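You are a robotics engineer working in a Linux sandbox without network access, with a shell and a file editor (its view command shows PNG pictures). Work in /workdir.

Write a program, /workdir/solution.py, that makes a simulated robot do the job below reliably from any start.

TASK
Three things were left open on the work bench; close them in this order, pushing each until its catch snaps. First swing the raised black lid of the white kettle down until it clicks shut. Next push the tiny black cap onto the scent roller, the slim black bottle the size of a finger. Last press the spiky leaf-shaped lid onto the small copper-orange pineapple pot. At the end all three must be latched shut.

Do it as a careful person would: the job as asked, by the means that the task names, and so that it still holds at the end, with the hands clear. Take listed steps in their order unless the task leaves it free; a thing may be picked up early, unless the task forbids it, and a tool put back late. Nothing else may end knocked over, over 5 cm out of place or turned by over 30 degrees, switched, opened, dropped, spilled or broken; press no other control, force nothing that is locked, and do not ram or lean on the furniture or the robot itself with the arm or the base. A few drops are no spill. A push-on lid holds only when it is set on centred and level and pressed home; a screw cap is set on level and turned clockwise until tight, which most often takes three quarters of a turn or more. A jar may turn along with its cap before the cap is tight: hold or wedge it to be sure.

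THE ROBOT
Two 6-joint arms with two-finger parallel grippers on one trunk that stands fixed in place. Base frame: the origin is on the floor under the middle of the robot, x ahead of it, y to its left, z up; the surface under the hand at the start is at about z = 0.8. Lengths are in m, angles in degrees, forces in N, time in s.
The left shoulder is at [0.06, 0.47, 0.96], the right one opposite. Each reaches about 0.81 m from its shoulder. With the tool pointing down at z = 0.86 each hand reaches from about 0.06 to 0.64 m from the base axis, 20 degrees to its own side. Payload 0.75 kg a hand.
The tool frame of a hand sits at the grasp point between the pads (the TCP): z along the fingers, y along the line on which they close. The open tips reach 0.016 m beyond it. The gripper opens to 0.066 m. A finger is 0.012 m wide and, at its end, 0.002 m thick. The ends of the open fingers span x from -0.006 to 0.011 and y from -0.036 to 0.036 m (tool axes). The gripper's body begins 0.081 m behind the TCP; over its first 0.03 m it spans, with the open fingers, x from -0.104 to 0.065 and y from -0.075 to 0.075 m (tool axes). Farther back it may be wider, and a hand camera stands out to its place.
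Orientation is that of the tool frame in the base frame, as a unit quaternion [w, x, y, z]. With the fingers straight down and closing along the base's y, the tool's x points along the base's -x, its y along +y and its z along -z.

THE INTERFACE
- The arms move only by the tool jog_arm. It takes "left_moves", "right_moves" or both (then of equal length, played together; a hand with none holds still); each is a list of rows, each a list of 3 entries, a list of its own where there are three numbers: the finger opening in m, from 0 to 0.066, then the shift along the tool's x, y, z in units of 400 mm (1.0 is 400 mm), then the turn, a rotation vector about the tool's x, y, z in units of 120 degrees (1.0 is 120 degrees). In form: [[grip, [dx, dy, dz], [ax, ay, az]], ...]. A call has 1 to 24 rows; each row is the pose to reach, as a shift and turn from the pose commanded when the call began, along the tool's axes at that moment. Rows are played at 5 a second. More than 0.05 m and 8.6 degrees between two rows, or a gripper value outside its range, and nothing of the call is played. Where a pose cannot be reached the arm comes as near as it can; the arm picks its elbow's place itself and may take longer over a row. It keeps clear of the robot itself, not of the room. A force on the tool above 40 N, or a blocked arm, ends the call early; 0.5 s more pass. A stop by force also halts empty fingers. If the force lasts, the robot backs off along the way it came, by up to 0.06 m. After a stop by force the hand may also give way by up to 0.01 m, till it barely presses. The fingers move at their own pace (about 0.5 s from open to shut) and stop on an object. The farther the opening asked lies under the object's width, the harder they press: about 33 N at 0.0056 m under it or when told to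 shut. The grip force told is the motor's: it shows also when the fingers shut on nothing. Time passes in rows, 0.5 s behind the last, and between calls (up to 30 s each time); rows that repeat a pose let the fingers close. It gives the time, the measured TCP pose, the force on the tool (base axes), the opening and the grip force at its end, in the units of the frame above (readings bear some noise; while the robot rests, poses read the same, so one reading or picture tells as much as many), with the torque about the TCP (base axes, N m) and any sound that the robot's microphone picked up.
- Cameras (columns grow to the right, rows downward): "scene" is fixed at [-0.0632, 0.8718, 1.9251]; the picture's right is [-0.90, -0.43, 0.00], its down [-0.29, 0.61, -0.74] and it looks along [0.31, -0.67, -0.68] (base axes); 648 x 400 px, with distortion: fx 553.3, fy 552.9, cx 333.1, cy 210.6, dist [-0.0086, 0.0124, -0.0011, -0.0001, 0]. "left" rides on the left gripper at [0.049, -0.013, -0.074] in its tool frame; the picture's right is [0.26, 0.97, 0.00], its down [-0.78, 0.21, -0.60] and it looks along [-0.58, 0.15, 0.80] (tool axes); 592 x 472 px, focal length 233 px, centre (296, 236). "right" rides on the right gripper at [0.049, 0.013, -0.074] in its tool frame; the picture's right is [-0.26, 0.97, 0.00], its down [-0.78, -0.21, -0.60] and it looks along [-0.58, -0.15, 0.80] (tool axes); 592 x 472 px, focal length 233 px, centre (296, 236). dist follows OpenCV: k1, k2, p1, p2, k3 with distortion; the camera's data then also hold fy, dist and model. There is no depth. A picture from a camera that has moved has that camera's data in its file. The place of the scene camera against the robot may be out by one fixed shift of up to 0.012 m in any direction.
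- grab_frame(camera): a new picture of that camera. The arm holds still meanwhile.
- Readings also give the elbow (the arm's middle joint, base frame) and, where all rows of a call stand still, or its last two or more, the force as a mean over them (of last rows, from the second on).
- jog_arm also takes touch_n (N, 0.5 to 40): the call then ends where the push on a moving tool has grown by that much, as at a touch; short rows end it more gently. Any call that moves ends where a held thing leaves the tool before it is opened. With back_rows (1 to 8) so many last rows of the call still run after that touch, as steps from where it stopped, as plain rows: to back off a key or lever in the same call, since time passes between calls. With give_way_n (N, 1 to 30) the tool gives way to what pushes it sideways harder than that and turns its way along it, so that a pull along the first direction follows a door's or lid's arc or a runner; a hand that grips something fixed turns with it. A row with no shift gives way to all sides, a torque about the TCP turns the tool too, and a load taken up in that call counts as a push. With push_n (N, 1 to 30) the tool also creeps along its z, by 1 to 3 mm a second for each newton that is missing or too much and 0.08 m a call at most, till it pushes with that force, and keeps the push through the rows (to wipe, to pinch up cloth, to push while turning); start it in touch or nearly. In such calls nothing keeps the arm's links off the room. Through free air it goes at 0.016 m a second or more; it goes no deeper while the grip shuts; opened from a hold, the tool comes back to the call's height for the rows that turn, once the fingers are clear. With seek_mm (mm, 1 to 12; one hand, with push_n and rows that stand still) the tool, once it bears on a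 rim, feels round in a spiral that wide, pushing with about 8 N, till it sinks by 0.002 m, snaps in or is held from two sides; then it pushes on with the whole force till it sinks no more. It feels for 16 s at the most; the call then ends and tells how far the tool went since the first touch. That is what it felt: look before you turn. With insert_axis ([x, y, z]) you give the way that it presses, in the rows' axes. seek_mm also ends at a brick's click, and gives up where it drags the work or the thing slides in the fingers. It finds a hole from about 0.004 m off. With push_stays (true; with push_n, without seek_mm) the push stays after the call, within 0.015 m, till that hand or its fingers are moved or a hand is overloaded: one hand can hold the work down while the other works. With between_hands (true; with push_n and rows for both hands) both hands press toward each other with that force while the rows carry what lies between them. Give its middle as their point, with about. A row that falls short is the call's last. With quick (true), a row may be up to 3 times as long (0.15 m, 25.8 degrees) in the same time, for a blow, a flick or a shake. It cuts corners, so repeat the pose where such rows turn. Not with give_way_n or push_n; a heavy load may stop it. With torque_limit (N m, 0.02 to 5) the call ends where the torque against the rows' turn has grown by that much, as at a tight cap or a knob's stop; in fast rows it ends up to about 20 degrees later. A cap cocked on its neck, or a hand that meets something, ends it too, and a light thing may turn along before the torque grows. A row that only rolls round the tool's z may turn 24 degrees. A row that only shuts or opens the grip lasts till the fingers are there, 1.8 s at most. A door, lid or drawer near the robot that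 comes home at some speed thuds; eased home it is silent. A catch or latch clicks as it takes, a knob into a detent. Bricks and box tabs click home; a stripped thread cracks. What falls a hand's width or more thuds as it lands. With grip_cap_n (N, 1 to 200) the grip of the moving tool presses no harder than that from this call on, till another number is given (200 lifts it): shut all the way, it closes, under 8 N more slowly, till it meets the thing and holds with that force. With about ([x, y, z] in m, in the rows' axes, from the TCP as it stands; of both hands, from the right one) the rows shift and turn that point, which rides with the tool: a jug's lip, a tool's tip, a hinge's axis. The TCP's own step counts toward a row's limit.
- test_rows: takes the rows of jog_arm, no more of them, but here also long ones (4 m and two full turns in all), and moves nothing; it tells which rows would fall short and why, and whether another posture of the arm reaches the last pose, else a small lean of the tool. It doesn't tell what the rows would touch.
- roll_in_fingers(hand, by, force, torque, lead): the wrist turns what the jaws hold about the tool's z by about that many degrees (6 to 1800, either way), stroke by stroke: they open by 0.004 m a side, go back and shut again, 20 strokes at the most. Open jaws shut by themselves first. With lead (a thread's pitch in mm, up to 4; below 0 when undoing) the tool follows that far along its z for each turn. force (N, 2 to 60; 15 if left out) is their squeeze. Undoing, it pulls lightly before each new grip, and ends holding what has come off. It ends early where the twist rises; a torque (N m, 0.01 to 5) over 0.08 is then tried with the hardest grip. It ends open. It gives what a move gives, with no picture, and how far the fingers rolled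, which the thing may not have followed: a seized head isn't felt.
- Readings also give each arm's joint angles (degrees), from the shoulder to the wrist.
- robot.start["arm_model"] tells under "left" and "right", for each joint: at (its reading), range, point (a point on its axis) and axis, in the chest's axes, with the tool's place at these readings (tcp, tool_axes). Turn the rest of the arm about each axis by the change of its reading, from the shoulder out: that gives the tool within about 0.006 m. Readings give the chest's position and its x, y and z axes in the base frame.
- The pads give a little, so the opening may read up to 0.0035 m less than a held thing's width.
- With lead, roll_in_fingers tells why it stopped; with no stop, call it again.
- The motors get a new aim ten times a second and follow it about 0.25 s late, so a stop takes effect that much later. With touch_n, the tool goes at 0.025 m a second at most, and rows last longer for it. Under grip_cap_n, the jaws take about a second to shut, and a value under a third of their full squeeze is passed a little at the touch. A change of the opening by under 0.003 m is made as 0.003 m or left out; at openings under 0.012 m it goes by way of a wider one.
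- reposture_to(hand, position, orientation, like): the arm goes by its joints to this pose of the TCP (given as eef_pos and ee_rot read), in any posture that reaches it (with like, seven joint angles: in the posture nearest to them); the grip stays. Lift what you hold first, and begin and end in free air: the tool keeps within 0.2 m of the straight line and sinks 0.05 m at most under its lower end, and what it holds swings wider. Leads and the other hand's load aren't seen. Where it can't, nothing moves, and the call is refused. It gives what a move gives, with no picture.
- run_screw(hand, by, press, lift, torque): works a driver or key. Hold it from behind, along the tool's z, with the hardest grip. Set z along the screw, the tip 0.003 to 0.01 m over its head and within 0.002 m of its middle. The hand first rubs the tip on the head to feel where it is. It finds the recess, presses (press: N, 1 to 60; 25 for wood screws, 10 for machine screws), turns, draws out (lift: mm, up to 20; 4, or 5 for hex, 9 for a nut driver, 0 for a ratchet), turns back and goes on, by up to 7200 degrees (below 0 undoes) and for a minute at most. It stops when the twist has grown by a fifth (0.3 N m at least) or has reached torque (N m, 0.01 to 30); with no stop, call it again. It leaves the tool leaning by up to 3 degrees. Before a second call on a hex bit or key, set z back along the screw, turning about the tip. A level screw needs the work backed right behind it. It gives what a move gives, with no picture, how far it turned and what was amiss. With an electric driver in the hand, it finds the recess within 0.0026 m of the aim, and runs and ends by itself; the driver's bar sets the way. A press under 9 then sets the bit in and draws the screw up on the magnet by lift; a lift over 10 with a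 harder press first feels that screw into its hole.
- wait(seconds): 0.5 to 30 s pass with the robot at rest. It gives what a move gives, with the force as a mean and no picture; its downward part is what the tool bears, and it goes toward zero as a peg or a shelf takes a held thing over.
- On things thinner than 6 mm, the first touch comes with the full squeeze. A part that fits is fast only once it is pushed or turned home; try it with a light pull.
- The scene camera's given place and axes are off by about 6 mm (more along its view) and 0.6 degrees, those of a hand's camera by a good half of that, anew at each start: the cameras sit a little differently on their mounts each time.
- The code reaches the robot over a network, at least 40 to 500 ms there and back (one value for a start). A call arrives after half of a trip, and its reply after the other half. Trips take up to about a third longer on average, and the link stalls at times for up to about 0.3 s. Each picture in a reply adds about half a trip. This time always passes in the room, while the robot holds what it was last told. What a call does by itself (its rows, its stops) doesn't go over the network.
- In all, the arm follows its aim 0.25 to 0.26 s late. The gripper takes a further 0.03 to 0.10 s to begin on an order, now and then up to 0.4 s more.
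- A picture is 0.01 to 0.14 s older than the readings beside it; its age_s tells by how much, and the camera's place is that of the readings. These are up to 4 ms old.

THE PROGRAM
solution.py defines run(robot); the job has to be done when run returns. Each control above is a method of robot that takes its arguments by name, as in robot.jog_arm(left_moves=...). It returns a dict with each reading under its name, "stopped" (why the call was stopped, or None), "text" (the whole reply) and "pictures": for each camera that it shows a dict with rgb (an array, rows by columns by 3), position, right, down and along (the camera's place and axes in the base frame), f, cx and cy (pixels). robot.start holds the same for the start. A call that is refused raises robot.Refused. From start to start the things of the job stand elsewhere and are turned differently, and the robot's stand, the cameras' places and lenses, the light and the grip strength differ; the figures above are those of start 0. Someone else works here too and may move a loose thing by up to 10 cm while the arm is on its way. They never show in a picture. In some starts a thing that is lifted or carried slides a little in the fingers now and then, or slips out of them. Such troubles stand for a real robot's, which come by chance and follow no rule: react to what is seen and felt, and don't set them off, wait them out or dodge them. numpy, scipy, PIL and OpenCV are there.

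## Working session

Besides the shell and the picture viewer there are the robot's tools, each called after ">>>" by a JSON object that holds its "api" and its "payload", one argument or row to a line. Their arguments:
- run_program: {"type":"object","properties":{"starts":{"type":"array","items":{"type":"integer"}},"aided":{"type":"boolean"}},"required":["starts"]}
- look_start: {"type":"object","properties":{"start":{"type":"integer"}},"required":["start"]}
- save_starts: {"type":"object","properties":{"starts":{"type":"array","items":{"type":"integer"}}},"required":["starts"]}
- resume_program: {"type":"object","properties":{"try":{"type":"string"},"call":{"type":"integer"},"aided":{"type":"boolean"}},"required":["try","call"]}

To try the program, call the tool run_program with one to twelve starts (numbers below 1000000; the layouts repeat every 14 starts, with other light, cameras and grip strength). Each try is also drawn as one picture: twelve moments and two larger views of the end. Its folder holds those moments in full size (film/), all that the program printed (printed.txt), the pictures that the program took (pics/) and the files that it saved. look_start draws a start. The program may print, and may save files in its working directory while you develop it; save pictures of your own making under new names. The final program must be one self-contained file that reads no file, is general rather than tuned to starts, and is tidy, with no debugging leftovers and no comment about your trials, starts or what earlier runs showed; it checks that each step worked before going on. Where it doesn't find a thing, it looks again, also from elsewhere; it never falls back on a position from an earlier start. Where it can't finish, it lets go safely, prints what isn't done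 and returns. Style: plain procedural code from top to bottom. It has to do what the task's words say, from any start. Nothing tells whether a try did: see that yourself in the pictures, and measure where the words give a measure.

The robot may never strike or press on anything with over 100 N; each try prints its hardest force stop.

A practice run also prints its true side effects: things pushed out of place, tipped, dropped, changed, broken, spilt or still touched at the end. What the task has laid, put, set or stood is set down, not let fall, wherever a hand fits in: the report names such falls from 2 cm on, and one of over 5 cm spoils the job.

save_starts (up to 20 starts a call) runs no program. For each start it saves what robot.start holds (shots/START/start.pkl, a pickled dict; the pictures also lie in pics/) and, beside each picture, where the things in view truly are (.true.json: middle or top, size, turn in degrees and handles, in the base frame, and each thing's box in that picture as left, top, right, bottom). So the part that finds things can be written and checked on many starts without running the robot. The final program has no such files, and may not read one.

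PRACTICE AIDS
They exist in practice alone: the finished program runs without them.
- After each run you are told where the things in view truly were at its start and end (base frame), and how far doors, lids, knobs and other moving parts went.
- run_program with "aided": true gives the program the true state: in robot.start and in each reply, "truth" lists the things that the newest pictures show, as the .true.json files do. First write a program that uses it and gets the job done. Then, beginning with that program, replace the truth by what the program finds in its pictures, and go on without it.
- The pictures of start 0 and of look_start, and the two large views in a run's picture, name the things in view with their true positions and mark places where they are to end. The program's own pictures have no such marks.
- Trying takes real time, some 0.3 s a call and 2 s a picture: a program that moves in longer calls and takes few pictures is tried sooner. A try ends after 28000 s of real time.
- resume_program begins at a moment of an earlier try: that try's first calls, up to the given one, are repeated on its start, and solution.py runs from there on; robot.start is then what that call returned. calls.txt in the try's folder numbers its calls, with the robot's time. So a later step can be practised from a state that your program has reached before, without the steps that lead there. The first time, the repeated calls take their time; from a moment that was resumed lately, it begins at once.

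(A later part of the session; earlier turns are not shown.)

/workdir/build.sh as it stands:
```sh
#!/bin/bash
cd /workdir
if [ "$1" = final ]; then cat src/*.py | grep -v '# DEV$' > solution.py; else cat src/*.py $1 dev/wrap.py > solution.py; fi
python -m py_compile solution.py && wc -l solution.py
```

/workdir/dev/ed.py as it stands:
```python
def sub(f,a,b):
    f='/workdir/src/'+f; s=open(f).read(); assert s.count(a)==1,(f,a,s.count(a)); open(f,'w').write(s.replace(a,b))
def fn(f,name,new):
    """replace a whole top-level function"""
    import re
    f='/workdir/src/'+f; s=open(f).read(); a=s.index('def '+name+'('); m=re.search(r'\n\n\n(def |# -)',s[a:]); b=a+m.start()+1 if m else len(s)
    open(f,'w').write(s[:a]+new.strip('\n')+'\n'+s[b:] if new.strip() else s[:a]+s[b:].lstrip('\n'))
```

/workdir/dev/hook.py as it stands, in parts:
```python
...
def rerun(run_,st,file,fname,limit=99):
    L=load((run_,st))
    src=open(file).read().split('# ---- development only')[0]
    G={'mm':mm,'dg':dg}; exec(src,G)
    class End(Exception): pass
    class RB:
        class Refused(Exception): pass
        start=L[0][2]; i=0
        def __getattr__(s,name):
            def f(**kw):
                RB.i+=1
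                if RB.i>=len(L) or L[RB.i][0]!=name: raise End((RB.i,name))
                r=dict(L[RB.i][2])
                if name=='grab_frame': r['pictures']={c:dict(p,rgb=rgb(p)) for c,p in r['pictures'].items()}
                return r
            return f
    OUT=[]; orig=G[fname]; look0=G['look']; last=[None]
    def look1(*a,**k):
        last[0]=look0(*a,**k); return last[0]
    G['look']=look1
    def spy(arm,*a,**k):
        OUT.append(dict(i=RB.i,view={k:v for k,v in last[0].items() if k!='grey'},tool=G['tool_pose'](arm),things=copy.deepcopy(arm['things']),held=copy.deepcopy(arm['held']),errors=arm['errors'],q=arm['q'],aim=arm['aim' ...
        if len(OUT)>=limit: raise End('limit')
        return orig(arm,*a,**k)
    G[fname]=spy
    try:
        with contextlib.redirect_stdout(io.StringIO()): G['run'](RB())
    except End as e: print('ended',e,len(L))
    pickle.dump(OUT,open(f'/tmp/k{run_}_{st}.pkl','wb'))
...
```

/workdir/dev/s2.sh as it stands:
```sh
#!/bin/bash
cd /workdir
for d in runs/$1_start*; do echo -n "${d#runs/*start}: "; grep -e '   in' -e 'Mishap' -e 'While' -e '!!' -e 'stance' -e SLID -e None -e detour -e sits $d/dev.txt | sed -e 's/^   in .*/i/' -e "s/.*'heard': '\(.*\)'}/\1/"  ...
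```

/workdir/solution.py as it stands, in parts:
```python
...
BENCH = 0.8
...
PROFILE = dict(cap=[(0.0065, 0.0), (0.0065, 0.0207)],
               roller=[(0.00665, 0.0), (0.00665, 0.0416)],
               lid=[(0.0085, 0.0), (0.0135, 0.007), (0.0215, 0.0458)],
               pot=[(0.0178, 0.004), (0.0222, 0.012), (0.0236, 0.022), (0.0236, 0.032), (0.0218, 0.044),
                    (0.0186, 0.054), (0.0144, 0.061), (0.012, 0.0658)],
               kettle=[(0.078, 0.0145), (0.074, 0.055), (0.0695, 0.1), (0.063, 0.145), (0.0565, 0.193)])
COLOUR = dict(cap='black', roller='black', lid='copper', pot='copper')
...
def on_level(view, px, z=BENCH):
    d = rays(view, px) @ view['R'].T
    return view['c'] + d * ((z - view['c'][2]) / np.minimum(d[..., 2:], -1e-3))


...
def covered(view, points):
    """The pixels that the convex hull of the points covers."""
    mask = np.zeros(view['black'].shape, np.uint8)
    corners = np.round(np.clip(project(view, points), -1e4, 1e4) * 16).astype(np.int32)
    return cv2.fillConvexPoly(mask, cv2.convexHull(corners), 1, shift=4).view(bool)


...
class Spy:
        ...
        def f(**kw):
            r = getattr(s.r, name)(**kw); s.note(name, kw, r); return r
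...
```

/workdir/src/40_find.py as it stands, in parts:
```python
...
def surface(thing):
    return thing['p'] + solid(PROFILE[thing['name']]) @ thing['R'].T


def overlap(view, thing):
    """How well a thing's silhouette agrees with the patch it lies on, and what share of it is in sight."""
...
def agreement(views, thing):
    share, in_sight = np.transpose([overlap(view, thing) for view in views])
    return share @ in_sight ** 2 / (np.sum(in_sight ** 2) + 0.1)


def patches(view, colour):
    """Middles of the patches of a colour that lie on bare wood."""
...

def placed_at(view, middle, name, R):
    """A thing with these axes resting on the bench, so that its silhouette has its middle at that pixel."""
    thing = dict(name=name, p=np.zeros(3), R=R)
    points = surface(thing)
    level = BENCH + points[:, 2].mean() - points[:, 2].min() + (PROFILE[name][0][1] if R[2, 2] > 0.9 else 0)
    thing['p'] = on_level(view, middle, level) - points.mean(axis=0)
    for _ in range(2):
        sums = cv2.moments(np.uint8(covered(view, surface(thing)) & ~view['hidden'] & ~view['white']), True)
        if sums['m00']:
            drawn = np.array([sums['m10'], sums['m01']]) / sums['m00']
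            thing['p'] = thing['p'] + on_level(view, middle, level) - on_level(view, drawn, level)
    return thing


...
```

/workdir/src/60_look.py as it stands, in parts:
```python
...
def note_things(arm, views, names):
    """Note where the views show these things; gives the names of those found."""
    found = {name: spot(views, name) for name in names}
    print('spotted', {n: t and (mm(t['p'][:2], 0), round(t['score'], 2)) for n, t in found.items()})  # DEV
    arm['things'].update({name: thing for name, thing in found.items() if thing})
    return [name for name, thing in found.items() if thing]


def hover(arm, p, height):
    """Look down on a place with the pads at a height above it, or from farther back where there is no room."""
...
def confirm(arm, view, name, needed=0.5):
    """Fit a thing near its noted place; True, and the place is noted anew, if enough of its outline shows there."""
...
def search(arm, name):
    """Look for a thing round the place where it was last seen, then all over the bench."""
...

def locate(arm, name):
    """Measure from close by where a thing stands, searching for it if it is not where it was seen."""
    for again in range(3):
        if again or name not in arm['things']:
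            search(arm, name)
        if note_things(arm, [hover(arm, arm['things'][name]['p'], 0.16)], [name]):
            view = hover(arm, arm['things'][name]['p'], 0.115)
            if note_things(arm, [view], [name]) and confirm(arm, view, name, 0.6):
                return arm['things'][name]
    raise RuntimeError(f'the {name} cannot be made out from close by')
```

```bash
cd /workdir/dev; export OMP_NUM_THREADS=1; sed -e "s/^    G\[fname\]=spy/    def hov(arm,*a):\n        v=orig(arm,*a)\n        for n in COLOUR.keys() \& arm['things'].keys() - arm['touched']:\n            t=G['spot']([v],n)\n            if t and np.linalg.norm(t['p']-arm['things'][n]['p'])>0.008: OUT.append((RB.i,n,round(t['score'],2),int(1000*np.linalg.norm(t['p']-arm['things'][n]['p']))))\n        return v\n    G[fname]=hov/" -e "s/^    pickle.dump.*/    print(st,OUT)/" hook.py > hook2.py; time (for s in $(seq 1000 1011); do echo $s; done | xargs -P2 -I{} python hook2.py 22 {} /tmp/sol22.py hover;  for s in $(seq 200 211); do echo $s; done | xargs -P2 -I{} python hook2.py 21 {} /tmp/sol21.py hover)
```

```text
1000 [(55, 'lid', 0.65, 146), (96, 'lid', 0.64, 146), (100, 'pot', 0.88, 60)]
1001 []
1002 [(57, 'lid', 0.73, 114), (95, 'lid', 0.61, 116), (101, 'lid', 0.79, 115)]
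1003 []
1004 [(59, 'lid', 0.66, 216)]
1005 []
1007 []
1006 [(62, 'lid', 0.68, 146), (125, 'lid', 0.6, 339), (129, 'pot', 0.81, 83), (131, 'pot', 0.66, 83)]
1008 []
1009 []
1010 []
1011 [(62, 'lid', 0.67, 106)]
201 []
200 [(59, 'lid', 0.65, 109)]
202 [(94, 'lid', 0.63, 146)]
203 []
204 [(56, 'lid', 0.69, 116), (98, 'lid', 0.71, 116), (117, 'lid', 0.73, 116)]
205 [(62, 'lid', 0.59, 183)]
206 [(99, 'lid', 0.65, 216), (117, 'lid', 0.67, 216)]
207 []
209 []
208 [(62, 'lid', 0.65, 145), (105, 'pot', 0.64, 87)]
210 []
211 []
real	4m31.255s
user	8m52.332s
sys	0m3.955s
```

```bash
cd /workdir/dev; cat > t1.py <<'E'
from ed import *
fn('40_find.py','spot','''
def spot(views, name, last_seen):
    """Where the views show a small thing standing on the bench, or None; places near the last one come first."""
    found = []
    alike = [other for other in COLOUR if COLOUR[other] == COLOUR[name]]
    for view in views:
        for middle in patches(view, COLOUR[name]):
            guesses = [placed_at(view, middle, other) for other in alike]
            if overlap(view, guesses[alike.index(name)])[0] < 0.55:
                continue
            guess = max((dict(guess, score=agreement(views, guess)) for guess in guesses), key=lambda g: g['score'])
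            if guess['name'] == name and guess['score'] > 0.58:
                guess['score'] -= min(np.linalg.norm(guess['p'] - last_seen['p']), 0.1) if last_seen else 0
                found.append(guess)
    return max(found, key=lambda guess: guess['score'], default=None)
''')
fn('40_find.py','placed_at','''
def placed_at(view, middle, name):
    """A thing standing on the bench, so that its silhouette has its middle at that pixel."""
    level = BENCH + np.mean(PROFILE[name], axis=0)[1]
    thing = dict(name=name, p=np.r_[on_level(view, middle, level)[:2], BENCH], R=np.eye(3))
    for _ in range(2):
        sums = cv2.moments(np.uint8(covered(view, surface(thing)) & ~view['hidden'] & ~view['white']), True)
        if sums['m00']:
            drawn = np.array([sums['m10'], sums['m01']]) / sums['m00']
            thing['p'] = thing['p'] + on_level(view, middle, level) - on_level(view, drawn, level)
    return thing
''')
sub('60_look.py',"spot(views, name) for","spot(views, name, arm['things'].get(name)) for")
fn('60_look.py','locate','''
def locate(arm, name):
    """Measure from close by where a thing stands, searching for it if it is not where it was seen.

    The pot is kept track of meanwhile, as it is tall enough to get in the fingers' way.
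    """
    watched = {name, 'pot'}
    for again in range(3):
        if again or name not in arm['things']:
            search(arm, name)
        if name in note_things(arm, [hover(arm, arm['things'][name]['p'], 0.16)], watched):
            view = hover(arm, arm['things'][name]['p'], 0.115)
            if name in note_things(arm, [view], watched) and confirm(arm, view, name, 0.6):
                return arm['things'][name]
    raise RuntimeError(f'the {name} cannot be made out from close by')
''')
E
python t1.py; cat > e13.py <<'E'
FIRED = set()
def once(f, key):
    def g(arm, *a):
        k = (f.__name__, key(arm, *a))
        out = f(arm, *a)
        if k not in FIRED:
            FIRED.add(k); raise RuntimeError('injected after %s %s' % k)
        return out
    return g
carry_over = once(carry_over, lambda arm, base, lean: base)
swing_lid = once(swing_lid, lambda *a: 0)
_press = press
def press(arm, most, give):
    k = ('press', arm['held'] and arm['held']['name'])
    if k not in FIRED:
        FIRED.add(k); raise RuntimeError('injected before press')
    _press(arm, most, give)
E
cd ..; ./build.sh dev/e13.py; cp solution.py /tmp/sol23.py
```

```text
1272 solution.py
```

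>>> {"api": "run_program", "payload": {
  "starts": [200,205,206,208],
  "aided": true
}}

```text
start 200: the program ran to its end; ended at 522 s after 327 calls; force stops 0; side effects: none; picture: runs/023_start200/film.png
truly, at the start (base frame, m): kettle lid middle [0.397, 0.129, 1.056], turned to 81.9 degrees (shut 0.0, open 82.0); scent roller middle [0.378, -0.141, 0.824], turned 139.0 degrees; pineapple pot middle [0.548, -0.314, 0.833], turned 55.0 degrees; roller cap middle [0.4, -0.17, 0.81], turned 0.0 degrees; pineapple lid middle [0.47, -0.39, 0.823], turned 0.0 degrees; kettle switch middle [0.395, 0.227, 0.822], turned to -0.0 degrees (shut 0.0, open 14.0)
truly, at the end (base frame, m): kettle lid middle [0.447, 0.129, 0.999], turned to -0.0 degrees (shut 0.0, open 82.0); scent roller middle [0.378, -0.142, 0.824], turned 138.0 degrees; pineapple pot middle [0.548, -0.314, 0.833], turned 55.0 degrees; roller cap middle [0.378, -0.142, 0.853], turned -58.0 degrees; pineapple lid middle [0.548, -0.314, 0.883], turned 6.0 degrees; kettle switch middle [0.395, 0.227, 0.822], turned to 0.0 degrees (shut 0.0, open 14.0); add key middle [0.531, -0.505, 0.859], slid to -0.0 (shut 0.0, open 0.002); kettle middle [0.419, 0.13, 0.898], turned -180.0 degrees; start key middle [0.531, -0.545, 0.859], slid to -0.0 (shut 0.0, open 0.002)
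truly, parts that move: kettle lid turns from 0 (shut) to 82 (open) degrees: 81.9 at the start, -0 to 81.9 on the way, -0 at the end; kettle switch turns from 0 (shut) to 14 (open) degrees: -0 at the start, -0 to -0 on the way, 0 at the end; start key slides from 0 (shut) to 2 (open) mm: -0 at the start, -0 to -0 on the way, -0 at the end; add key slides from 0 (shut) to 2 (open) mm: -0 at the start, -0 to -0 on the way, -0 at the end; clear key slides from 0 (shut) to 2 (open) mm: -0 at the start, -0 to -0 on the way, -0 at the end; mat spray trigger turns from 0 (shut) to 20 (open) degrees: -0 at the start, -0 to -0 on the way, -0 at the end
All three are latched shut.

start 205: the program ran to its end; ended at 518 s after 341 calls; force stops 0; side effects: none; picture: runs/023_start205/film.png
truly, at the start (base frame, m): kettle lid middle [0.397, 0.129, 1.056], turned to 81.9 degrees (shut 0.0, open 82.0); scent roller middle [0.48, 0.018, 0.824], turned 26.0 degrees; pineapple pot middle [0.547, -0.218, 0.833], turned 26.0 degrees; roller cap middle [0.4, -0.17, 0.81], turned 0.0 degrees; pineapple lid middle [0.47, -0.39, 0.823], turned 0.0 degrees; kettle switch middle [0.395, 0.227, 0.822], turned to -0.0 degrees (shut 0.0, open 14.0)
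truly, at the end (base frame, m): kettle lid middle [0.447, 0.129, 0.999], turned to -0.0 degrees (shut 0.0, open 82.0); scent roller middle [0.48, 0.018, 0.824], turned 26.0 degrees; pineapple pot middle [0.546, -0.218, 0.833], turned 26.0 degrees; pineapple lid middle [0.546, -0.218, 0.883], turned 15.0 degrees; roller cap middle [0.48, 0.018, 0.853], turned 2.0 degrees; kettle switch middle [0.395, 0.227, 0.822], turned to 0.0 degrees (shut 0.0, open 14.0); add key middle [0.531, -0.505, 0.859], slid to -0.0 (shut 0.0, open 0.002); kettle middle [0.419, 0.13, 0.898], turned -180.0 degrees
truly, parts that move: kettle lid turns from 0 (shut) to 82 (open) degrees: 81.9 at the start, 0 to 81.9 on the way, -0 at the end; kettle switch turns from 0 (shut) to 14 (open) degrees: -0 at the start, -0 to -0 on the way, 0 at the end; add key slides from 0 (shut) to 2 (open) mm: -0 at the start, -0 to -0 on the way, -0 at the end; start key slides from 0 (shut) to 2 (open) mm: -0 at the start, -0 to -0 on the way, -0 at the end; clear key slides from 0 (shut) to 2 (open) mm: -0 at the start, -0 to -0 on the way, -0 at the end; mat spray trigger turns from 0 (shut) to 20 (open) degrees: -0 at the start, -0 to -0 on the way, -0 at the end
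All three are latched shut.

start 206: the program ran to its end; ended at 486 s after 335 calls; force stops 0; side effects: none; picture: runs/023_start206/film.png
truly, at the start (base frame, m): kettle lid middle [0.397, 0.129, 1.056], turned to 81.9 degrees (shut 0.0, open 82.0); scent roller middle [0.415, -0.143, 0.824], turned -92.0 degrees; pineapple pot middle [0.596, -0.206, 0.833], turned 1.0 degrees; roller cap middle [0.4, -0.17, 0.81], turned 0.0 degrees; pineapple lid middle [0.47, -0.39, 0.823], turned 0.0 degrees; kettle switch middle [0.395, 0.227, 0.822], turned to -0.0 degrees (shut 0.0, open 14.0)
truly, at the end (base frame, m): kettle lid middle [0.447, 0.129, 0.999], turned to -0.0 degrees (shut 0.0, open 82.0); scent roller middle [0.416, -0.144, 0.824], turned -92.0 degrees; pineapple pot middle [0.686, -0.247, 0.833], turned 1.0 degrees; roller cap middle [0.416, -0.144, 0.853], turned -1.0 degrees; kettle switch middle [0.395, 0.227, 0.822], turned to 0.0 degrees (shut 0.0, open 14.0); pineapple lid middle [0.686, -0.247, 0.883], turned 89.0 degrees; add key middle [0.531, -0.505, 0.859], slid to -0.0 (shut 0.0, open 0.002); kettle middle [0.419, 0.13, 0.898], turned -180.0 degrees; start key middle [0.531, -0.545, 0.859], slid to -0.0 (shut 0.0, open 0.002)
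truly, parts that move: kettle lid turns from 0 (shut) to 82 (open) degrees: 81.9 at the start, -0 to 81.9 on the way, -0 at the end; kettle switch turns from 0 (shut) to 14 (open) degrees: -0 at the start, -0 to -0 on the way, 0 at the end; add key slides from 0 (shut) to 2 (open) mm: -0 at the start, -0 to -0 on the way, -0 at the end; start key slides from 0 (shut) to 2 (open) mm: -0 at the start, -0 to -0 on the way, -0 at the end; middle bench drawer slides from 0 (shut) to 360 (open) mm: 0 at the start, 0 to 0 on the way, 0 at the end; mat spray trigger turns from 0 (shut) to 20 (open) degrees: -0 at the start, -0 to -0 on the way, -0 at the end; clear key slides from 0 (shut) to 2 (open) mm: -0 at the start, -0 to -0 on the way, -0 at the end
All three are latched shut.

start 208: the program ran to its end; ended at 454 s after 366 calls; force stops 0; side effects: none; picture: runs/023_start208/film.png
truly, at the start (base frame, m): kettle lid middle [0.397, 0.129, 1.056], turned to 81.9 degrees (shut 0.0, open 82.0); scent roller middle [0.367, -0.145, 0.824], turned -144.0 degrees; pineapple pot middle [0.616, -0.361, 0.833], turned -178.0 degrees; roller cap middle [0.4, -0.17, 0.81], turned 0.0 degrees; kettle switch middle [0.395, 0.227, 0.822], turned to -0.0 degrees (shut 0.0, open 14.0)
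truly, at the end (base frame, m): kettle lid middle [0.447, 0.129, 0.999], turned to -0.0 degrees (shut 0.0, open 82.0); scent roller middle [0.367, -0.144, 0.824], turned -144.0 degrees; pineapple pot middle [0.617, -0.361, 0.833], turned -177.0 degrees; roller cap middle [0.367, -0.144, 0.853], turned -48.0 degrees; pineapple lid middle [0.617, -0.361, 0.883], turned 0.0 degrees; kettle switch middle [0.395, 0.227, 0.822], turned to 0.0 degrees (shut 0.0, open 14.0); add key middle [0.531, -0.505, 0.859], slid to -0.0 (shut 0.0, open 0.002); kettle middle [0.419, 0.13, 0.898], turned -180.0 degrees; start key middle [0.531, -0.545, 0.859], slid to -0.0 (shut 0.0, open 0.002)
truly, parts that move: kettle lid turns from 0 (shut) to 82 (open) degrees: 81.9 at the start, -0 to 81.9 on the way, -0 at the end; kettle switch turns from 0 (shut) to 14 (open) degrees: -0 at the start, -0 to -0 on the way, 0 at the end; add key slides from 0 (shut) to 2 (open) mm: -0 at the start, -0 to -0 on the way, -0 at the end; start key slides from 0 (shut) to 2 (open) mm: -0 at the start, -0 to -0 on the way, -0 at the end; clear key slides from 0 (shut) to 2 (open) mm: -0 at the start, -0 to -0 on the way, -0 at the end; mat spray trigger turns from 0 (shut) to 20 (open) degrees: -0 at the start, -0 to -0 on the way, -0 at the end
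All three are latched shut.
```

```bash
cd /workdir; dev/s2.sh 023
```

```text
200: Mishap: injected after swing_lid 0 Mishap: injected before press click {'roller': (array([ 378., -145.]), 0.89), 'pot': None} c0.1 Mishap: injected after carry_over roller c0.1 s0.27 {'roller': (array([ 378., -145.]), 0.89), 'pot': None} c0.0 ii ii Mishap: injected before press s0.76 snap s0.76 {'lid': (array([ 469., -394.]), 0.8), 'pot': None} c0.0 Mishap: injected after carry_over pot c0.0 s0.04 {'lid': (array([ 469., -394.]), 0.8), 'pot': None} c0.0 ii i Mishap: injected before press s0.88 snap s0.89 
205: Mishap: injected after swing_lid 0 Mishap: injected before press click {'pot': None, 'roller': (array([500., 1.]), 0.95)} {'pot': None, 'roller': (array([500., 1.]), 0.95)} {'pot': None, 'cap': (array([ 413., -185.]), 0.86)} c3.7 Mishap: injected after carry_over roller c1.0 s0.22 {'pot': None, 'roller': (array([498., 0.]), 0.95)} {'pot': None, 'roller': (array([498., 0.]), 0.91)} {'pot': None, 'cap': (array([ 411., -185.]), 0.87)} c3.3 ii i Mishap: injected before press s0.8 snap s0.8 {'pot': None, 'lid': (array([ 476., -407.]), 0.8)} c0.0 Mishap: injected after carry_over pot c0.0 s0.04 {'pot': None, 'lid': (array([ 474., -407.]), 0.8)} SLID[-0.6 0.9 2.6] c0.0 c0.0 ii ii Mishap: injected before press s0.88 snap s0.89 
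206: Mishap: injected after swing_lid 0 Mishap: injected before press click {'pot': None, 'roller': (array([ 415., -152.]), 0.87)} {'pot': None, 'cap': (array([ 399., -178.]), 0.82)} {'pot': None, 'cap': (array([ 399., -178.]), 0.84)} c0.0 Mishap: injected after carry_over roller c1.9 s0.26 {'pot': None, 'roller': (array([ 414., -152.]), 0.85)} {'pot': None, 'cap': (array([ 450., -179.]), 0.82)} c0.1 ii ii Mishap: injected before press s0.75 snap s0.76 {'pot': None, 'lid': (array([ 464., -400.]), 0.81)} {'pot': None, 'lid': (array([ 465., -400.]), 0.8)} c2.4 c12.0 Mishap: injected after carry_over pot c0.5 s0.01 {'pot': None, 'lid': (array([ 464., -401.]), 0.81)} {'pot': None, 'lid': (array([ 464., -401.]), 0.8)} c3.0 ii ii Mishap: injected before press s0.79 snap s0.77 
208: Mishap: injected after swing_lid 0 Mishap: injected before press click {'roller': (array([ 366., -146.]), 0.83), 'pot': None} {'roller': (array([ 367., -146.]), 0.88), 'pot': None} {'cap': (array([ 400., -171.]), 0.87), 'pot': None} c0.1 Mishap: injected after carry_over roller c2.0 s0.26 {'roller': (array([ 367., -145.]), 0.82), 'pot': None} {'roller': (array([ 367., -145.]), 0.89), 'pot': None} {'cap': (array([ 399., -172.]), 0.86), 'pot': None} c0.1 ii ii i c0.1 ii ii i c0.1 ii ii Mishap: injected before press s0.75 snap s0.76 c0.0 Mishap: injected after carry_over pot c0.0 s0.11 c0.0 c0.0 ii ii i Mishap: injected before press s0.89 snap s0.88 
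```

```bash
cd /workdir; sed -i "s/ -e None -e detour/ -e \"{'[a-z]*': None}\" -e \"[pdr]': None\" -e detour/" dev/s2.sh; ./build.sh; cp solution.py /tmp/sol24.py
```

```text
1255 solution.py
```

>>> {"api": "run_program", "payload": {
  "starts": [50012,50013,50014,50015,50016,50017,50018,50019,50020,50021,50022,50023]
}}

```text
start 50012: the program ran to its end; ended at 164 s after 137 calls; force stops 0; side effects: none; picture: runs/024_start50012/film.png
truly, at the start (base frame, m): kettle lid middle [0.397, 0.129, 1.056], turned to 81.9 degrees (shut 0.0, open 82.0); scent roller middle [0.378, -0.141, 0.824], turned 139.0 degrees; pineapple pot middle [0.548, -0.314, 0.833], turned 55.0 degrees; roller cap middle [0.4, -0.17, 0.81], turned 0.0 degrees; kettle switch middle [0.395, 0.227, 0.822], turned to -0.0 degrees (shut 0.0, open 14.0); pineapple lid middle [0.47, -0.39, 0.823], turned 0.0 degrees
truly, at the end (base frame, m): kettle lid middle [0.447, 0.129, 0.999], turned to -0.0 degrees (shut 0.0, open 82.0); scent roller middle [0.376, -0.143, 0.824], turned 138.0 degrees; pineapple pot middle [0.547, -0.314, 0.833], turned 55.0 degrees; roller cap middle [0.376, -0.143, 0.853], turned -65.0 degrees; pineapple lid middle [0.547, -0.314, 0.883], turned 6.0 degrees; kettle switch middle [0.395, 0.227, 0.822], turned to 0.0 degrees (shut 0.0, open 14.0); add key middle [0.531, -0.505, 0.859], slid to -0.0 (shut 0.0, open 0.002); kettle middle [0.419, 0.13, 0.898], turned -180.0 degrees; start key middle [0.531, -0.545, 0.859], slid to -0.0 (shut 0.0, open 0.002)
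truly, parts that move: kettle lid turns from 0 (shut) to 82 (open) degrees: 81.9 at the start, -0 to 81.9 on the way, -0 at the end; kettle switch turns from 0 (shut) to 14 (open) degrees: -0 at the start, -0 to -0 on the way, 0 at the end; add key slides from 0 (shut) to 2 (open) mm: -0 at the start, -0 to -0 on the way, -0 at the end; start key slides from 0 (shut) to 2 (open) mm: -0 at the start, -0 to -0 on the way, -0 at the end; mat spray trigger turns from 0 (shut) to 20 (open) degrees: -0 at the start, -0 to -0 on the way, -0 at the end; clear key slides from 0 (shut) to 2 (open) mm: -0 at the start, -0 to -0 on the way, -0 at the end
All three are latched shut.

start 50013: the program ran to its end; ended at 197 s after 138 calls; force stops 0; side effects: none; picture: runs/024_start50013/film.png
truly, at the start (base frame, m): kettle lid middle [0.397, 0.129, 1.056], turned to 81.9 degrees (shut 0.0, open 82.0); scent roller middle [0.346, -0.065, 0.824], turned -116.0 degrees; pineapple pot middle [0.544, -0.363, 0.833], turned 29.0 degrees; roller cap middle [0.4, -0.17, 0.81], turned 0.0 degrees; kettle switch middle [0.395, 0.227, 0.822], turned to -0.0 degrees (shut 0.0, open 14.0); pineapple lid middle [0.47, -0.39, 0.823], turned 0.0 degrees
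truly, at the end (base frame, m): kettle lid middle [0.447, 0.129, 0.999], turned to -0.0 degrees (shut 0.0, open 82.0); scent roller middle [0.345, -0.065, 0.824], turned -116.0 degrees; pineapple pot middle [0.543, -0.363, 0.833], turned 29.0 degrees; roller cap middle [0.345, -0.065, 0.853], turned 13.0 degrees; pineapple lid middle [0.543, -0.363, 0.883], turned 0.0 degrees; kettle switch middle [0.395, 0.227, 0.822], turned to 0.0 degrees (shut 0.0, open 14.0); add key middle [0.531, -0.505, 0.859], slid to -0.0 (shut 0.0, open 0.002); start key middle [0.531, -0.545, 0.859], slid to -0.0 (shut 0.0, open 0.002); kettle middle [0.419, 0.13, 0.898], turned -180.0 degrees; hold timer middle [0.525, -0.545, 0.829], turned -90.0 degrees
truly, parts that move: kettle lid turns from 0 (shut) to 82 (open) degrees: 81.9 at the start, -0 to 81.9 on the way, -0 at the end; kettle switch turns from 0 (shut) to 14 (open) degrees: -0 at the start, -0 to -0 on the way, 0 at the end; add key slides from 0 (shut) to 2 (open) mm: -0 at the start, -0 to -0 on the way, -0 at the end; start key slides from 0 (shut) to 2 (open) mm: -0 at the start, -0 to -0 on the way, -0 at the end; mat spray trigger turns from 0 (shut) to 20 (open) degrees: -0 at the start, -0 to -0 on the way, -0 at the end; clear key slides from 0 (shut) to 2 (open) mm: -0 at the start, -0 to -0 on the way, -0 at the end
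All three are latched shut.

start 50014: the program ran to its end; ended at 280 s after 210 calls; force stops 0; side effects: none; picture: runs/024_start50014/film.png
truly, at the start (base frame, m): kettle lid middle [0.397, 0.129, 1.056], turned to 81.9 degrees (shut 0.0, open 82.0); scent roller middle [0.404, -0.094, 0.824], turned -80.0 degrees; pineapple pot middle [0.54, -0.266, 0.833], turned -36.0 degrees; roller cap middle [0.4, -0.17, 0.81], turned 0.0 degrees; pineapple lid middle [0.47, -0.39, 0.823], turned 0.0 degrees; kettle switch middle [0.395, 0.227, 0.822], turned to -0.0 degrees (shut 0.0, open 14.0)
truly, at the end (base frame, m): kettle lid middle [0.447, 0.129, 0.999], turned to -0.0 degrees (shut 0.0, open 82.0); scent roller middle [0.403, -0.094, 0.824], turned -79.0 degrees; pineapple pot middle [0.54, -0.266, 0.833], turned -36.0 degrees; roller cap middle [0.403, -0.094, 0.853], turned -4.0 degrees; pineapple lid middle [0.54, -0.266, 0.883], turned 12.0 degrees; kettle switch middle [0.395, 0.227, 0.822], turned to 0.0 degrees (shut 0.0, open 14.0); add key middle [0.531, -0.505, 0.859], slid to -0.0 (shut 0.0, open 0.002); kettle middle [0.419, 0.13, 0.898], turned -180.0 degrees; start key middle [0.531, -0.545, 0.859], slid to -0.0 (shut 0.0, open 0.002)
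truly, parts that move: kettle lid turns from 0 (shut) to 82 (open) degrees: 81.9 at the start, 0 to 81.9 on the way, -0 at the end; kettle switch turns from 0 (shut) to 14 (open) degrees: -0 at the start, -0 to -0 on the way, 0 at the end; add key slides from 0 (shut) to 2 (open) mm: -0 at the start, -0 to -0 on the way, -0 at the end; start key slides from 0 (shut) to 2 (open) mm: -0 at the start, -0 to -0 on the way, -0 at the end; clear key slides from 0 (shut) to 2 (open) mm: -0 at the start, -0 to -0 on the way, -0 at the end; mat spray trigger turns from 0 (shut) to 20 (open) degrees: -0 at the start, -0 to -0 on the way, -0 at the end
All three are latched shut.

start 50015: the program ran to its end; ended at 165 s after 139 calls; force stops 0; side effects: none; picture: runs/024_start50015/film.png
truly, at the start (base frame, m): kettle lid middle [0.397, 0.079, 1.056], turned to 81.9 degrees (shut 0.0, open 82.0); scent roller middle [0.447, -0.278, 0.824], turned -179.0 degrees; pineapple pot middle [0.513, -0.29, 0.833], turned -40.0 degrees; roller cap middle [0.4, -0.22, 0.81], turned 0.0 degrees; pineapple lid middle [0.47, -0.44, 0.823], turned 0.0 degrees
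truly, at the end (base frame, m): kettle lid middle [0.447, 0.079, 0.999], turned to -0.0 degrees (shut 0.0, open 82.0); scent roller middle [0.446, -0.278, 0.824], turned -179.0 degrees; pineapple pot middle [0.513, -0.29, 0.833], turned -40.0 degrees; roller cap middle [0.446, -0.278, 0.853], turned -10.0 degrees; pineapple lid middle [0.513, -0.29, 0.883], turned 17.0 degrees; kettle middle [0.419, 0.08, 0.898], turned -180.0 degrees; kettle switch middle [0.395, 0.177, 0.822], turned to 0.0 degrees (shut 0.0, open 14.0); add key middle [0.531, -0.555, 0.859], slid to -0.0 (shut 0.0, open 0.002)
truly, parts that move: kettle lid turns from 0 (shut) to 82 (open) degrees: 81.9 at the start, -0 to 81.9 on the way, -0 at the end; kettle switch turns from 0 (shut) to 14 (open) degrees: -0 at the start, -0 to -0 on the way, 0 at the end; add key slides from 0 (shut) to 2 (open) mm: -0 at the start, -0 to -0 on the way, -0 at the end; start key slides from 0 (shut) to 2 (open) mm: -0 at the start, -0 to -0 on the way, -0 at the end; mat spray trigger turns from 0 (shut) to 20 (open) degrees: -0 at the start, -0 to -0 on the way, -0 at the end; clear key slides from 0 (shut) to 2 (open) mm: -0 at the start, -0 to -0 on the way, -0 at the end
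All three are latched shut.

start 50016: the program ran to its end; ended at 166 s after 140 calls; force stops 0; side effects: none; picture: runs/024_start50016/film.png
truly, at the start (base frame, m): kettle lid middle [0.397, 0.079, 1.056], turned to 81.9 degrees (shut 0.0, open 82.0); scent roller middle [0.482, -0.183, 0.824], turned -174.0 degrees; pineapple pot middle [0.506, -0.337, 0.833], turned 94.0 degrees; roller cap middle [0.4, -0.22, 0.81], turned 0.0 degrees; pineapple lid middle [0.47, -0.44, 0.823], turned 0.0 degrees
truly, at the end (base frame, m): kettle lid middle [0.447, 0.079, 0.999], turned to -0.0 degrees (shut 0.0, open 82.0); scent roller middle [0.482, -0.18, 0.824], turned -174.0 degrees; pineapple pot middle [0.506, -0.337, 0.833], turned 94.0 degrees; pineapple lid middle [0.506, -0.337, 0.883], turned 12.0 degrees; roller cap middle [0.482, -0.18, 0.853], turned -2.0 degrees; kettle middle [0.419, 0.08, 0.898], turned -180.0 degrees; kettle switch middle [0.394, 0.177, 0.822], turned to 0.0 degrees (shut 0.0, open 14.0)
truly, parts that move: kettle lid turns from 0 (shut) to 82 (open) degrees: 81.9 at the start, -0 to 81.9 on the way, -0 at the end; kettle switch turns from 0 (shut) to 14 (open) degrees: -0 at the start, -0 to -0 on the way, 0 at the end; add key slides from 0 (shut) to 2 (open) mm: -0 at the start, -0 to -0 on the way, -0 at the end; mat spray trigger turns from 0 (shut) to 20 (open) degrees: -0 at the start, -0 to -0 on the way, -0 at the end; start key slides from 0 (shut) to 2 (open) mm: -0 at the start, -0 to -0 on the way, -0 at the end; clear key slides from 0 (shut) to 2 (open) mm: -0 at the start, -0 to -0 on the way, -0 at the end
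All three are latched shut.

start 50017: the program ran to its end; ended at 241 s after 186 calls; force stops 0; side effects: none; picture: runs/024_start50017/film.png
truly, at the start (base frame, m): kettle lid middle [0.397, 0.129, 1.056], turned to 81.9 degrees (shut 0.0, open 82.0); scent roller middle [0.48, 0.018, 0.824], turned 26.0 degrees; pineapple pot middle [0.547, -0.218, 0.833], turned 26.0 degrees; roller cap middle [0.4, -0.17, 0.81], turned 0.0 degrees; kettle middle [0.419, 0.13, 0.898], turned -180.0 degrees; kettle switch middle [0.395, 0.227, 0.822], turned to -0.0 degrees (shut 0.0, open 14.0)
truly, at the end (base frame, m): kettle lid middle [0.447, 0.129, 0.999], turned to -0.0 degrees (shut 0.0, open 82.0); scent roller middle [0.479, 0.018, 0.824], turned 26.0 degrees; pineapple pot middle [0.546, -0.215, 0.833], turned 27.0 degrees; pineapple lid middle [0.546, -0.215, 0.883], turned 13.0 degrees; roller cap middle [0.479, 0.018, 0.853], turned 7.0 degrees; kettle switch middle [0.395, 0.227, 0.822], turned to 0.0 degrees (shut 0.0, open 14.0); add key middle [0.531, -0.505, 0.859], slid to -0.0 (shut 0.0, open 0.002); kettle middle [0.419, 0.13, 0.898], turned -180.0 degrees
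truly, parts that move: kettle lid turns from 0 (shut) to 82 (open) degrees: 81.9 at the start, -0 to 81.9 on the way, -0 at the end; kettle switch turns from 0 (shut) to 14 (open) degrees: -0 at the start, -0 to -0 on the way, 0 at the end; add key slides from 0 (shut) to 2 (open) mm: -0 at the start, -0 to -0 on the way, -0 at the end; start key slides from 0 (shut) to 2 (open) mm: -0 at the start, -0 to -0 on the way, -0 at the end; clear key slides from 0 (shut) to 2 (open) mm: -0 at the start, -0 to -0 on the way, -0 at the end; mat spray trigger turns from 0 (shut) to 20 (open) degrees: -0 at the start, -0 to -0 on the way, -0 at the end
All three are latched shut.

start 50018: the program ran to its end; ended at 166 s after 139 calls; force stops 0; side effects: none; picture: runs/024_start50018/film.png
truly, at the start (base frame, m): kettle lid middle [0.397, 0.129, 1.056], turned to 81.9 degrees (shut 0.0, open 82.0); scent roller middle [0.415, -0.143, 0.824], turned -92.0 degrees; pineapple pot middle [0.596, -0.206, 0.833], turned 1.0 degrees; roller cap middle [0.4, -0.17, 0.81], turned 0.0 degrees; kettle switch middle [0.395, 0.227, 0.822], turned to -0.0 degrees (shut 0.0, open 14.0)
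truly, at the end (base frame, m): kettle lid middle [0.447, 0.129, 0.999], turned to -0.0 degrees (shut 0.0, open 82.0); scent roller middle [0.414, -0.143, 0.824], turned -92.0 degrees; pineapple pot middle [0.595, -0.207, 0.833], turned 1.0 degrees; roller cap middle [0.414, -0.143, 0.853], turned -9.0 degrees; pineapple lid middle [0.595, -0.207, 0.883], turned 14.0 degrees; kettle switch middle [0.395, 0.227, 0.822], turned to 0.0 degrees (shut 0.0, open 14.0); add key middle [0.531, -0.505, 0.859], slid to -0.0 (shut 0.0, open 0.002); kettle middle [0.419, 0.13, 0.898], turned -180.0 degrees; start key middle [0.531, -0.545, 0.859], slid to -0.0 (shut 0.0, open 0.002)
truly, parts that move: kettle lid turns from 0 (shut) to 82 (open) degrees: 81.9 at the start, -0 to 81.9 on the way, -0 at the end; kettle switch turns from 0 (shut) to 14 (open) degrees: -0 at the start, -0 to -0 on the way, 0 at the end; add key slides from 0 (shut) to 2 (open) mm: -0 at the start, -0 to -0 on the way, -0 at the end; start key slides from 0 (shut) to 2 (open) mm: -0 at the start, -0 to -0 on the way, -0 at the end; mat spray trigger turns from 0 (shut) to 20 (open) degrees: -0 at the start, -0 to -0 on the way, -0 at the end; clear key slides from 0 (shut) to 2 (open) mm: -0 at the start, -0 to -0 on the way, -0 at the end
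All three are latched shut.

start 50019: the program ran to its end; ended at 246 s after 160 calls; force stops 0; side effects: none; picture: runs/024_start50019/film.png
truly, at the start (base frame, m): kettle lid middle [0.397, 0.129, 1.056], turned to 81.9 degrees (shut 0.0, open 82.0); scent roller middle [0.342, -0.105, 0.824], turned -5.0 degrees; pineapple pot middle [0.479, -0.234, 0.833], turned 75.0 degrees; roller cap middle [0.4, -0.17, 0.81], turned 0.0 degrees; kettle switch middle [0.395, 0.227, 0.822], turned to -0.0 degrees (shut 0.0, open 14.0); pineapple lid middle [0.47, -0.39, 0.823], turned 0.0 degrees
truly, at the end (base frame, m): kettle lid middle [0.447, 0.129, 0.999], turned to -0.0 degrees (shut 0.0, open 82.0); scent roller middle [0.342, -0.105, 0.824], turned -5.0 degrees; pineapple pot middle [0.479, -0.234, 0.833], turned 75.0 degrees; pineapple lid middle [0.479, -0.234, 0.883], turned 18.0 degrees; roller cap middle [0.342, -0.105, 0.853], turned 10.0 degrees; kettle switch middle [0.395, 0.227, 0.822], turned to 0.0 degrees (shut 0.0, open 14.0); add key middle [0.531, -0.505, 0.859], slid to -0.0 (shut 0.0, open 0.002); start key middle [0.531, -0.545, 0.859], slid to -0.0 (shut 0.0, open 0.002); kettle middle [0.419, 0.13, 0.898], turned -180.0 degrees
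truly, parts that move: kettle lid turns from 0 (shut) to 82 (open) degrees: 81.9 at the start, -0 to 81.9 on the way, -0 at the end; kettle switch turns from 0 (shut) to 14 (open) degrees: -0 at the start, -0 to -0 on the way, 0 at the end; add key slides from 0 (shut) to 2 (open) mm: -0 at the start, -0 to -0 on the way, -0 at the end; start key slides from 0 (shut) to 2 (open) mm: -0 at the start, -0 to -0 on the way, -0 at the end; mat spray trigger turns from 0 (shut) to 20 (open) degrees: -0 at the start, -0 to -0 on the way, -0 at the end; clear key slides from 0 (shut) to 2 (open) mm: -0 at the start, -0 to -0 on the way, -0 at the end
All three are latched shut.

start 50020: the program ran to its end; ended at 193 s after 138 calls; force stops 0; side effects: none; picture: runs/024_start50020/film.png
truly, at the start (base frame, m): kettle lid middle [0.397, 0.129, 1.056], turned to 81.9 degrees (shut 0.0, open 82.0); scent roller middle [0.367, -0.145, 0.824], turned -144.0 degrees; pineapple pot middle [0.616, -0.361, 0.833], turned -178.0 degrees; roller cap middle [0.4, -0.17, 0.81], turned 0.0 degrees; kettle switch middle [0.395, 0.227, 0.822], turned to -0.0 degrees (shut 0.0, open 14.0); pineapple lid middle [0.47, -0.39, 0.823], turned 0.0 degrees
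truly, at the end (base frame, m): kettle lid middle [0.447, 0.129, 0.999], turned to -0.0 degrees (shut 0.0, open 82.0); scent roller middle [0.367, -0.145, 0.824], turned -144.0 degrees; pineapple pot middle [0.615, -0.361, 0.833], turned -178.0 degrees; roller cap middle [0.367, -0.145, 0.853], turned -64.0 degrees; pineapple lid middle [0.615, -0.361, 0.883], turned -2.0 degrees; kettle switch middle [0.395, 0.227, 0.822], turned to 0.0 degrees (shut 0.0, open 14.0); add key middle [0.531, -0.505, 0.859], slid to -0.0 (shut 0.0, open 0.002); kettle middle [0.419, 0.13, 0.898], turned -180.0 degrees; start key middle [0.531, -0.545, 0.859], slid to -0.0 (shut 0.0, open 0.002)
truly, parts that move: kettle lid turns from 0 (shut) to 82 (open) degrees: 81.9 at the start, 0 to 81.9 on the way, -0 at the end; kettle switch turns from 0 (shut) to 14 (open) degrees: -0 at the start, -0 to -0 on the way, 0 at the end; add key slides from 0 (shut) to 2 (open) mm: -0 at the start, -0 to -0 on the way, -0 at the end; start key slides from 0 (shut) to 2 (open) mm: -0 at the start, -0 to -0 on the way, -0 at the end; middle bench drawer slides from 0 (shut) to 360 (open) mm: 0 at the start, 0 to 0 on the way, 0 at the end; mat spray trigger turns from 0 (shut) to 20 (open) degrees: -0 at the start, -0 to -0 on the way, -0 at the end; clear key slides from 0 (shut) to 2 (open) mm: -0 at the start, -0 to -0 on the way, -0 at the end
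All three are latched shut.

start 50021: the program ran to its end; ended at 243 s after 138 calls; force stops 0; side effects: none; picture: runs/024_start50021/film.png
truly, at the start (base frame, m): kettle lid middle [0.397, 0.129, 1.056], turned to 81.9 degrees (shut 0.0, open 82.0); scent roller middle [0.372, -0.107, 0.824], turned 99.0 degrees; pineapple pot middle [0.604, -0.221, 0.833], turned 109.0 degrees; roller cap middle [0.4, -0.17, 0.81], turned 0.0 degrees; kettle switch middle [0.395, 0.227, 0.822], turned to -0.0 degrees (shut 0.0, open 14.0); pineapple lid middle [0.47, -0.39, 0.823], turned 0.0 degrees
truly, at the end (base frame, m): kettle lid middle [0.447, 0.129, 0.999], turned to -0.0 degrees (shut 0.0, open 82.0); scent roller middle [0.371, -0.108, 0.824], turned 100.0 degrees; pineapple pot middle [0.681, -0.246, 0.833], turned 109.0 degrees; roller cap middle [0.371, -0.108, 0.853], turned 8.0 degrees; pineapple lid middle [0.681, -0.246, 0.883], turned 8.0 degrees; kettle switch middle [0.395, 0.227, 0.822], turned to 0.0 degrees (shut 0.0, open 14.0); add key middle [0.531, -0.505, 0.859], slid to -0.0 (shut 0.0, open 0.002); start key middle [0.531, -0.545, 0.859], slid to -0.0 (shut 0.0, open 0.002); kettle middle [0.419, 0.13, 0.898], turned -180.0 degrees; hold timer middle [0.525, -0.545, 0.829], turned -90.0 degrees
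truly, parts that move: kettle lid turns from 0 (shut) to 82 (open) degrees: 81.9 at the start, -0 to 81.9 on the way, -0 at the end; kettle switch turns from 0 (shut) to 14 (open) degrees: -0 at the start, -0 to -0 on the way, 0 at the end; add key slides from 0 (shut) to 2 (open) mm: -0 at the start, -0 to -0 on the way, -0 at the end; start key slides from 0 (shut) to 2 (open) mm: -0 at the start, -0 to -0 on the way, -0 at the end; mat spray trigger turns from 0 (shut) to 20 (open) degrees: -0 at the start, -0 to -0 on the way, -0 at the end; clear key slides from 0 (shut) to 2 (open) mm: -0 at the start, -0 to -0 on the way, -0 at the end
All three are latched shut.

start 50022: the program ran to its end; ended at 180 s after 142 calls; force stops 0; side effects: none; picture: runs/024_start50022/film.png
truly, at the start (base frame, m): kettle lid middle [0.397, 0.129, 1.056], turned to 81.9 degrees (shut 0.0, open 82.0); scent roller middle [0.463, -0.134, 0.824], turned -42.0 degrees; pineapple pot middle [0.556, -0.197, 0.833], turned 177.0 degrees; roller cap middle [0.4, -0.17, 0.81], turned 0.0 degrees; kettle switch middle [0.395, 0.227, 0.822], turned to -0.0 degrees (shut 0.0, open 14.0)
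truly, at the end (base frame, m): kettle lid middle [0.447, 0.129, 0.999], turned to -0.0 degrees (shut 0.0, open 82.0); scent roller middle [0.463, -0.134, 0.824], turned -42.0 degrees; pineapple pot middle [0.556, -0.198, 0.833], turned 177.0 degrees; roller cap middle [0.463, -0.134, 0.853], turned -2.0 degrees; pineapple lid middle [0.556, -0.198, 0.883], turned 17.0 degrees; kettle switch middle [0.395, 0.227, 0.822], turned to 0.0 degrees (shut 0.0, open 14.0); add key middle [0.531, -0.505, 0.859], slid to -0.0 (shut 0.0, open 0.002); kettle middle [0.419, 0.13, 0.898], turned -180.0 degrees; start key middle [0.531, -0.545, 0.859], slid to -0.0 (shut 0.0, open 0.002)
truly, parts that move: kettle lid turns from 0 (shut) to 82 (open) degrees: 81.9 at the start, -0 to 81.9 on the way, -0 at the end; kettle switch turns from 0 (shut) to 14 (open) degrees: -0 at the start, -0 to -0 on the way, 0 at the end; add key slides from 0 (shut) to 2 (open) mm: -0 at the start, -0 to -0 on the way, -0 at the end; start key slides from 0 (shut) to 2 (open) mm: -0 at the start, -0 to -0 on the way, -0 at the end; mat spray trigger turns from 0 (shut) to 20 (open) degrees: -0 at the start, -0 to -0 on the way, -0 at the end; clear key slides from 0 (shut) to 2 (open) mm: -0 at the start, -0 to -0 on the way, -0 at the end
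All three are latched shut.

start 50023: the program ran to its end; ended at 206 s after 146 calls; force stops 0; side effects: none; picture: runs/024_start50023/film.png
truly, at the start (base frame, m): kettle lid middle [0.397, 0.129, 1.056], turned to 81.9 degrees (shut 0.0, open 82.0); scent roller middle [0.431, -0.202, 0.824], turned 56.0 degrees; pineapple pot middle [0.595, -0.339, 0.833], turned -110.0 degrees; roller cap middle [0.4, -0.17, 0.81], turned 0.0 degrees; kettle switch middle [0.395, 0.227, 0.822], turned to -0.0 degrees (shut 0.0, open 14.0); pineapple lid middle [0.47, -0.39, 0.823], turned 0.0 degrees
truly, at the end (base frame, m): kettle lid middle [0.447, 0.129, 0.999], turned to -0.0 degrees (shut 0.0, open 82.0); scent roller middle [0.431, -0.202, 0.824], turned 56.0 degrees; pineapple pot middle [0.594, -0.24, 0.833], turned -108.0 degrees; roller cap middle [0.431, -0.202, 0.853], turned 45.0 degrees; pineapple lid middle [0.594, -0.24, 0.883], turned 12.0 degrees; kettle switch middle [0.395, 0.227, 0.822], turned to 0.0 degrees (shut 0.0, open 14.0); add key middle [0.531, -0.505, 0.859], slid to -0.0 (shut 0.0, open 0.002); start key middle [0.531, -0.545, 0.859], slid to -0.0 (shut 0.0, open 0.002); kettle middle [0.419, 0.13, 0.898], turned -180.0 degrees
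truly, parts that move: kettle lid turns from 0 (shut) to 82 (open) degrees: 81.9 at the start, -0 to 81.9 on the way, -0 at the end; kettle switch turns from 0 (shut) to 14 (open) degrees: -0 at the start, -0 to -0 on the way, 0 at the end; start key slides from 0 (shut) to 2 (open) mm: -0 at the start, -0 to -0 on the way, -0 at the end; add key slides from 0 (shut) to 2 (open) mm: -0 at the start, -0 to -0 on the way, -0 at the end; clear key slides from 0 (shut) to 2 (open) mm: -0 at the start, -0 to -0 on the way, -0 at the end; mat spray trigger turns from 0 (shut) to 20 (open) degrees: -0 at the start, -0 to -0 on the way, -0 at the end
All three are latched shut.
```

```bash
cd /workdir; dev/s2.sh 024
```

```text
50012: click c0.1 ii ii snap s0.74 c0.0 ii i snap s0.92 
50013: click c0.0 ii i snap s0.73 SLID[-2.6 -0.3 -0.1] c0.0 ii ii snap s0.92 
50014: click c0.0 ii ii s0.74 snap s0.73 SLID[-6.3 1.2 5.7] c0.0 c0.0 SLID[ 3.1 -0.1 -0.9] c0.0 SLID[ 4. -0.2 -1.5] ii ii i c0.0 ii ii i s0.92 snap s0.92 
50015: click c0.0 ii i snap s0.73 c0.0 ii i snap s0.91 
50016: click c0.0 ii i snap s0.73 SLID[-4. -0.2 1.2] c0.0 ii ii snap s0.91 
50017: click c3.8 ii i s0.8 snap s0.8 SLID[-10. 0.3 5.2] c0.0 c0.0 ii ii i s0.91 snap s0.87 
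50018: click c0.0 ii i snap s0.75 SLID[-2.6 0. 4. ] c0.2 ii i snap s0.87 
50019: click c0.0 ii i s0.73 snap s0.73 c0.0 ii i snap s0.91 
50020: click c0.1 ii i snap s0.75 c0.0 ii i snap s0.9 
50021: click c0.0 ii i snap s0.73 c5.7 ii i snap s0.86 
50022: click c0.0 ii ii snap s0.76 c0.0 ii ii snap s0.89 
50023: click c0.1 ii ii snap s0.73 c0.0 c0.3 ii i snap s0.92 
```

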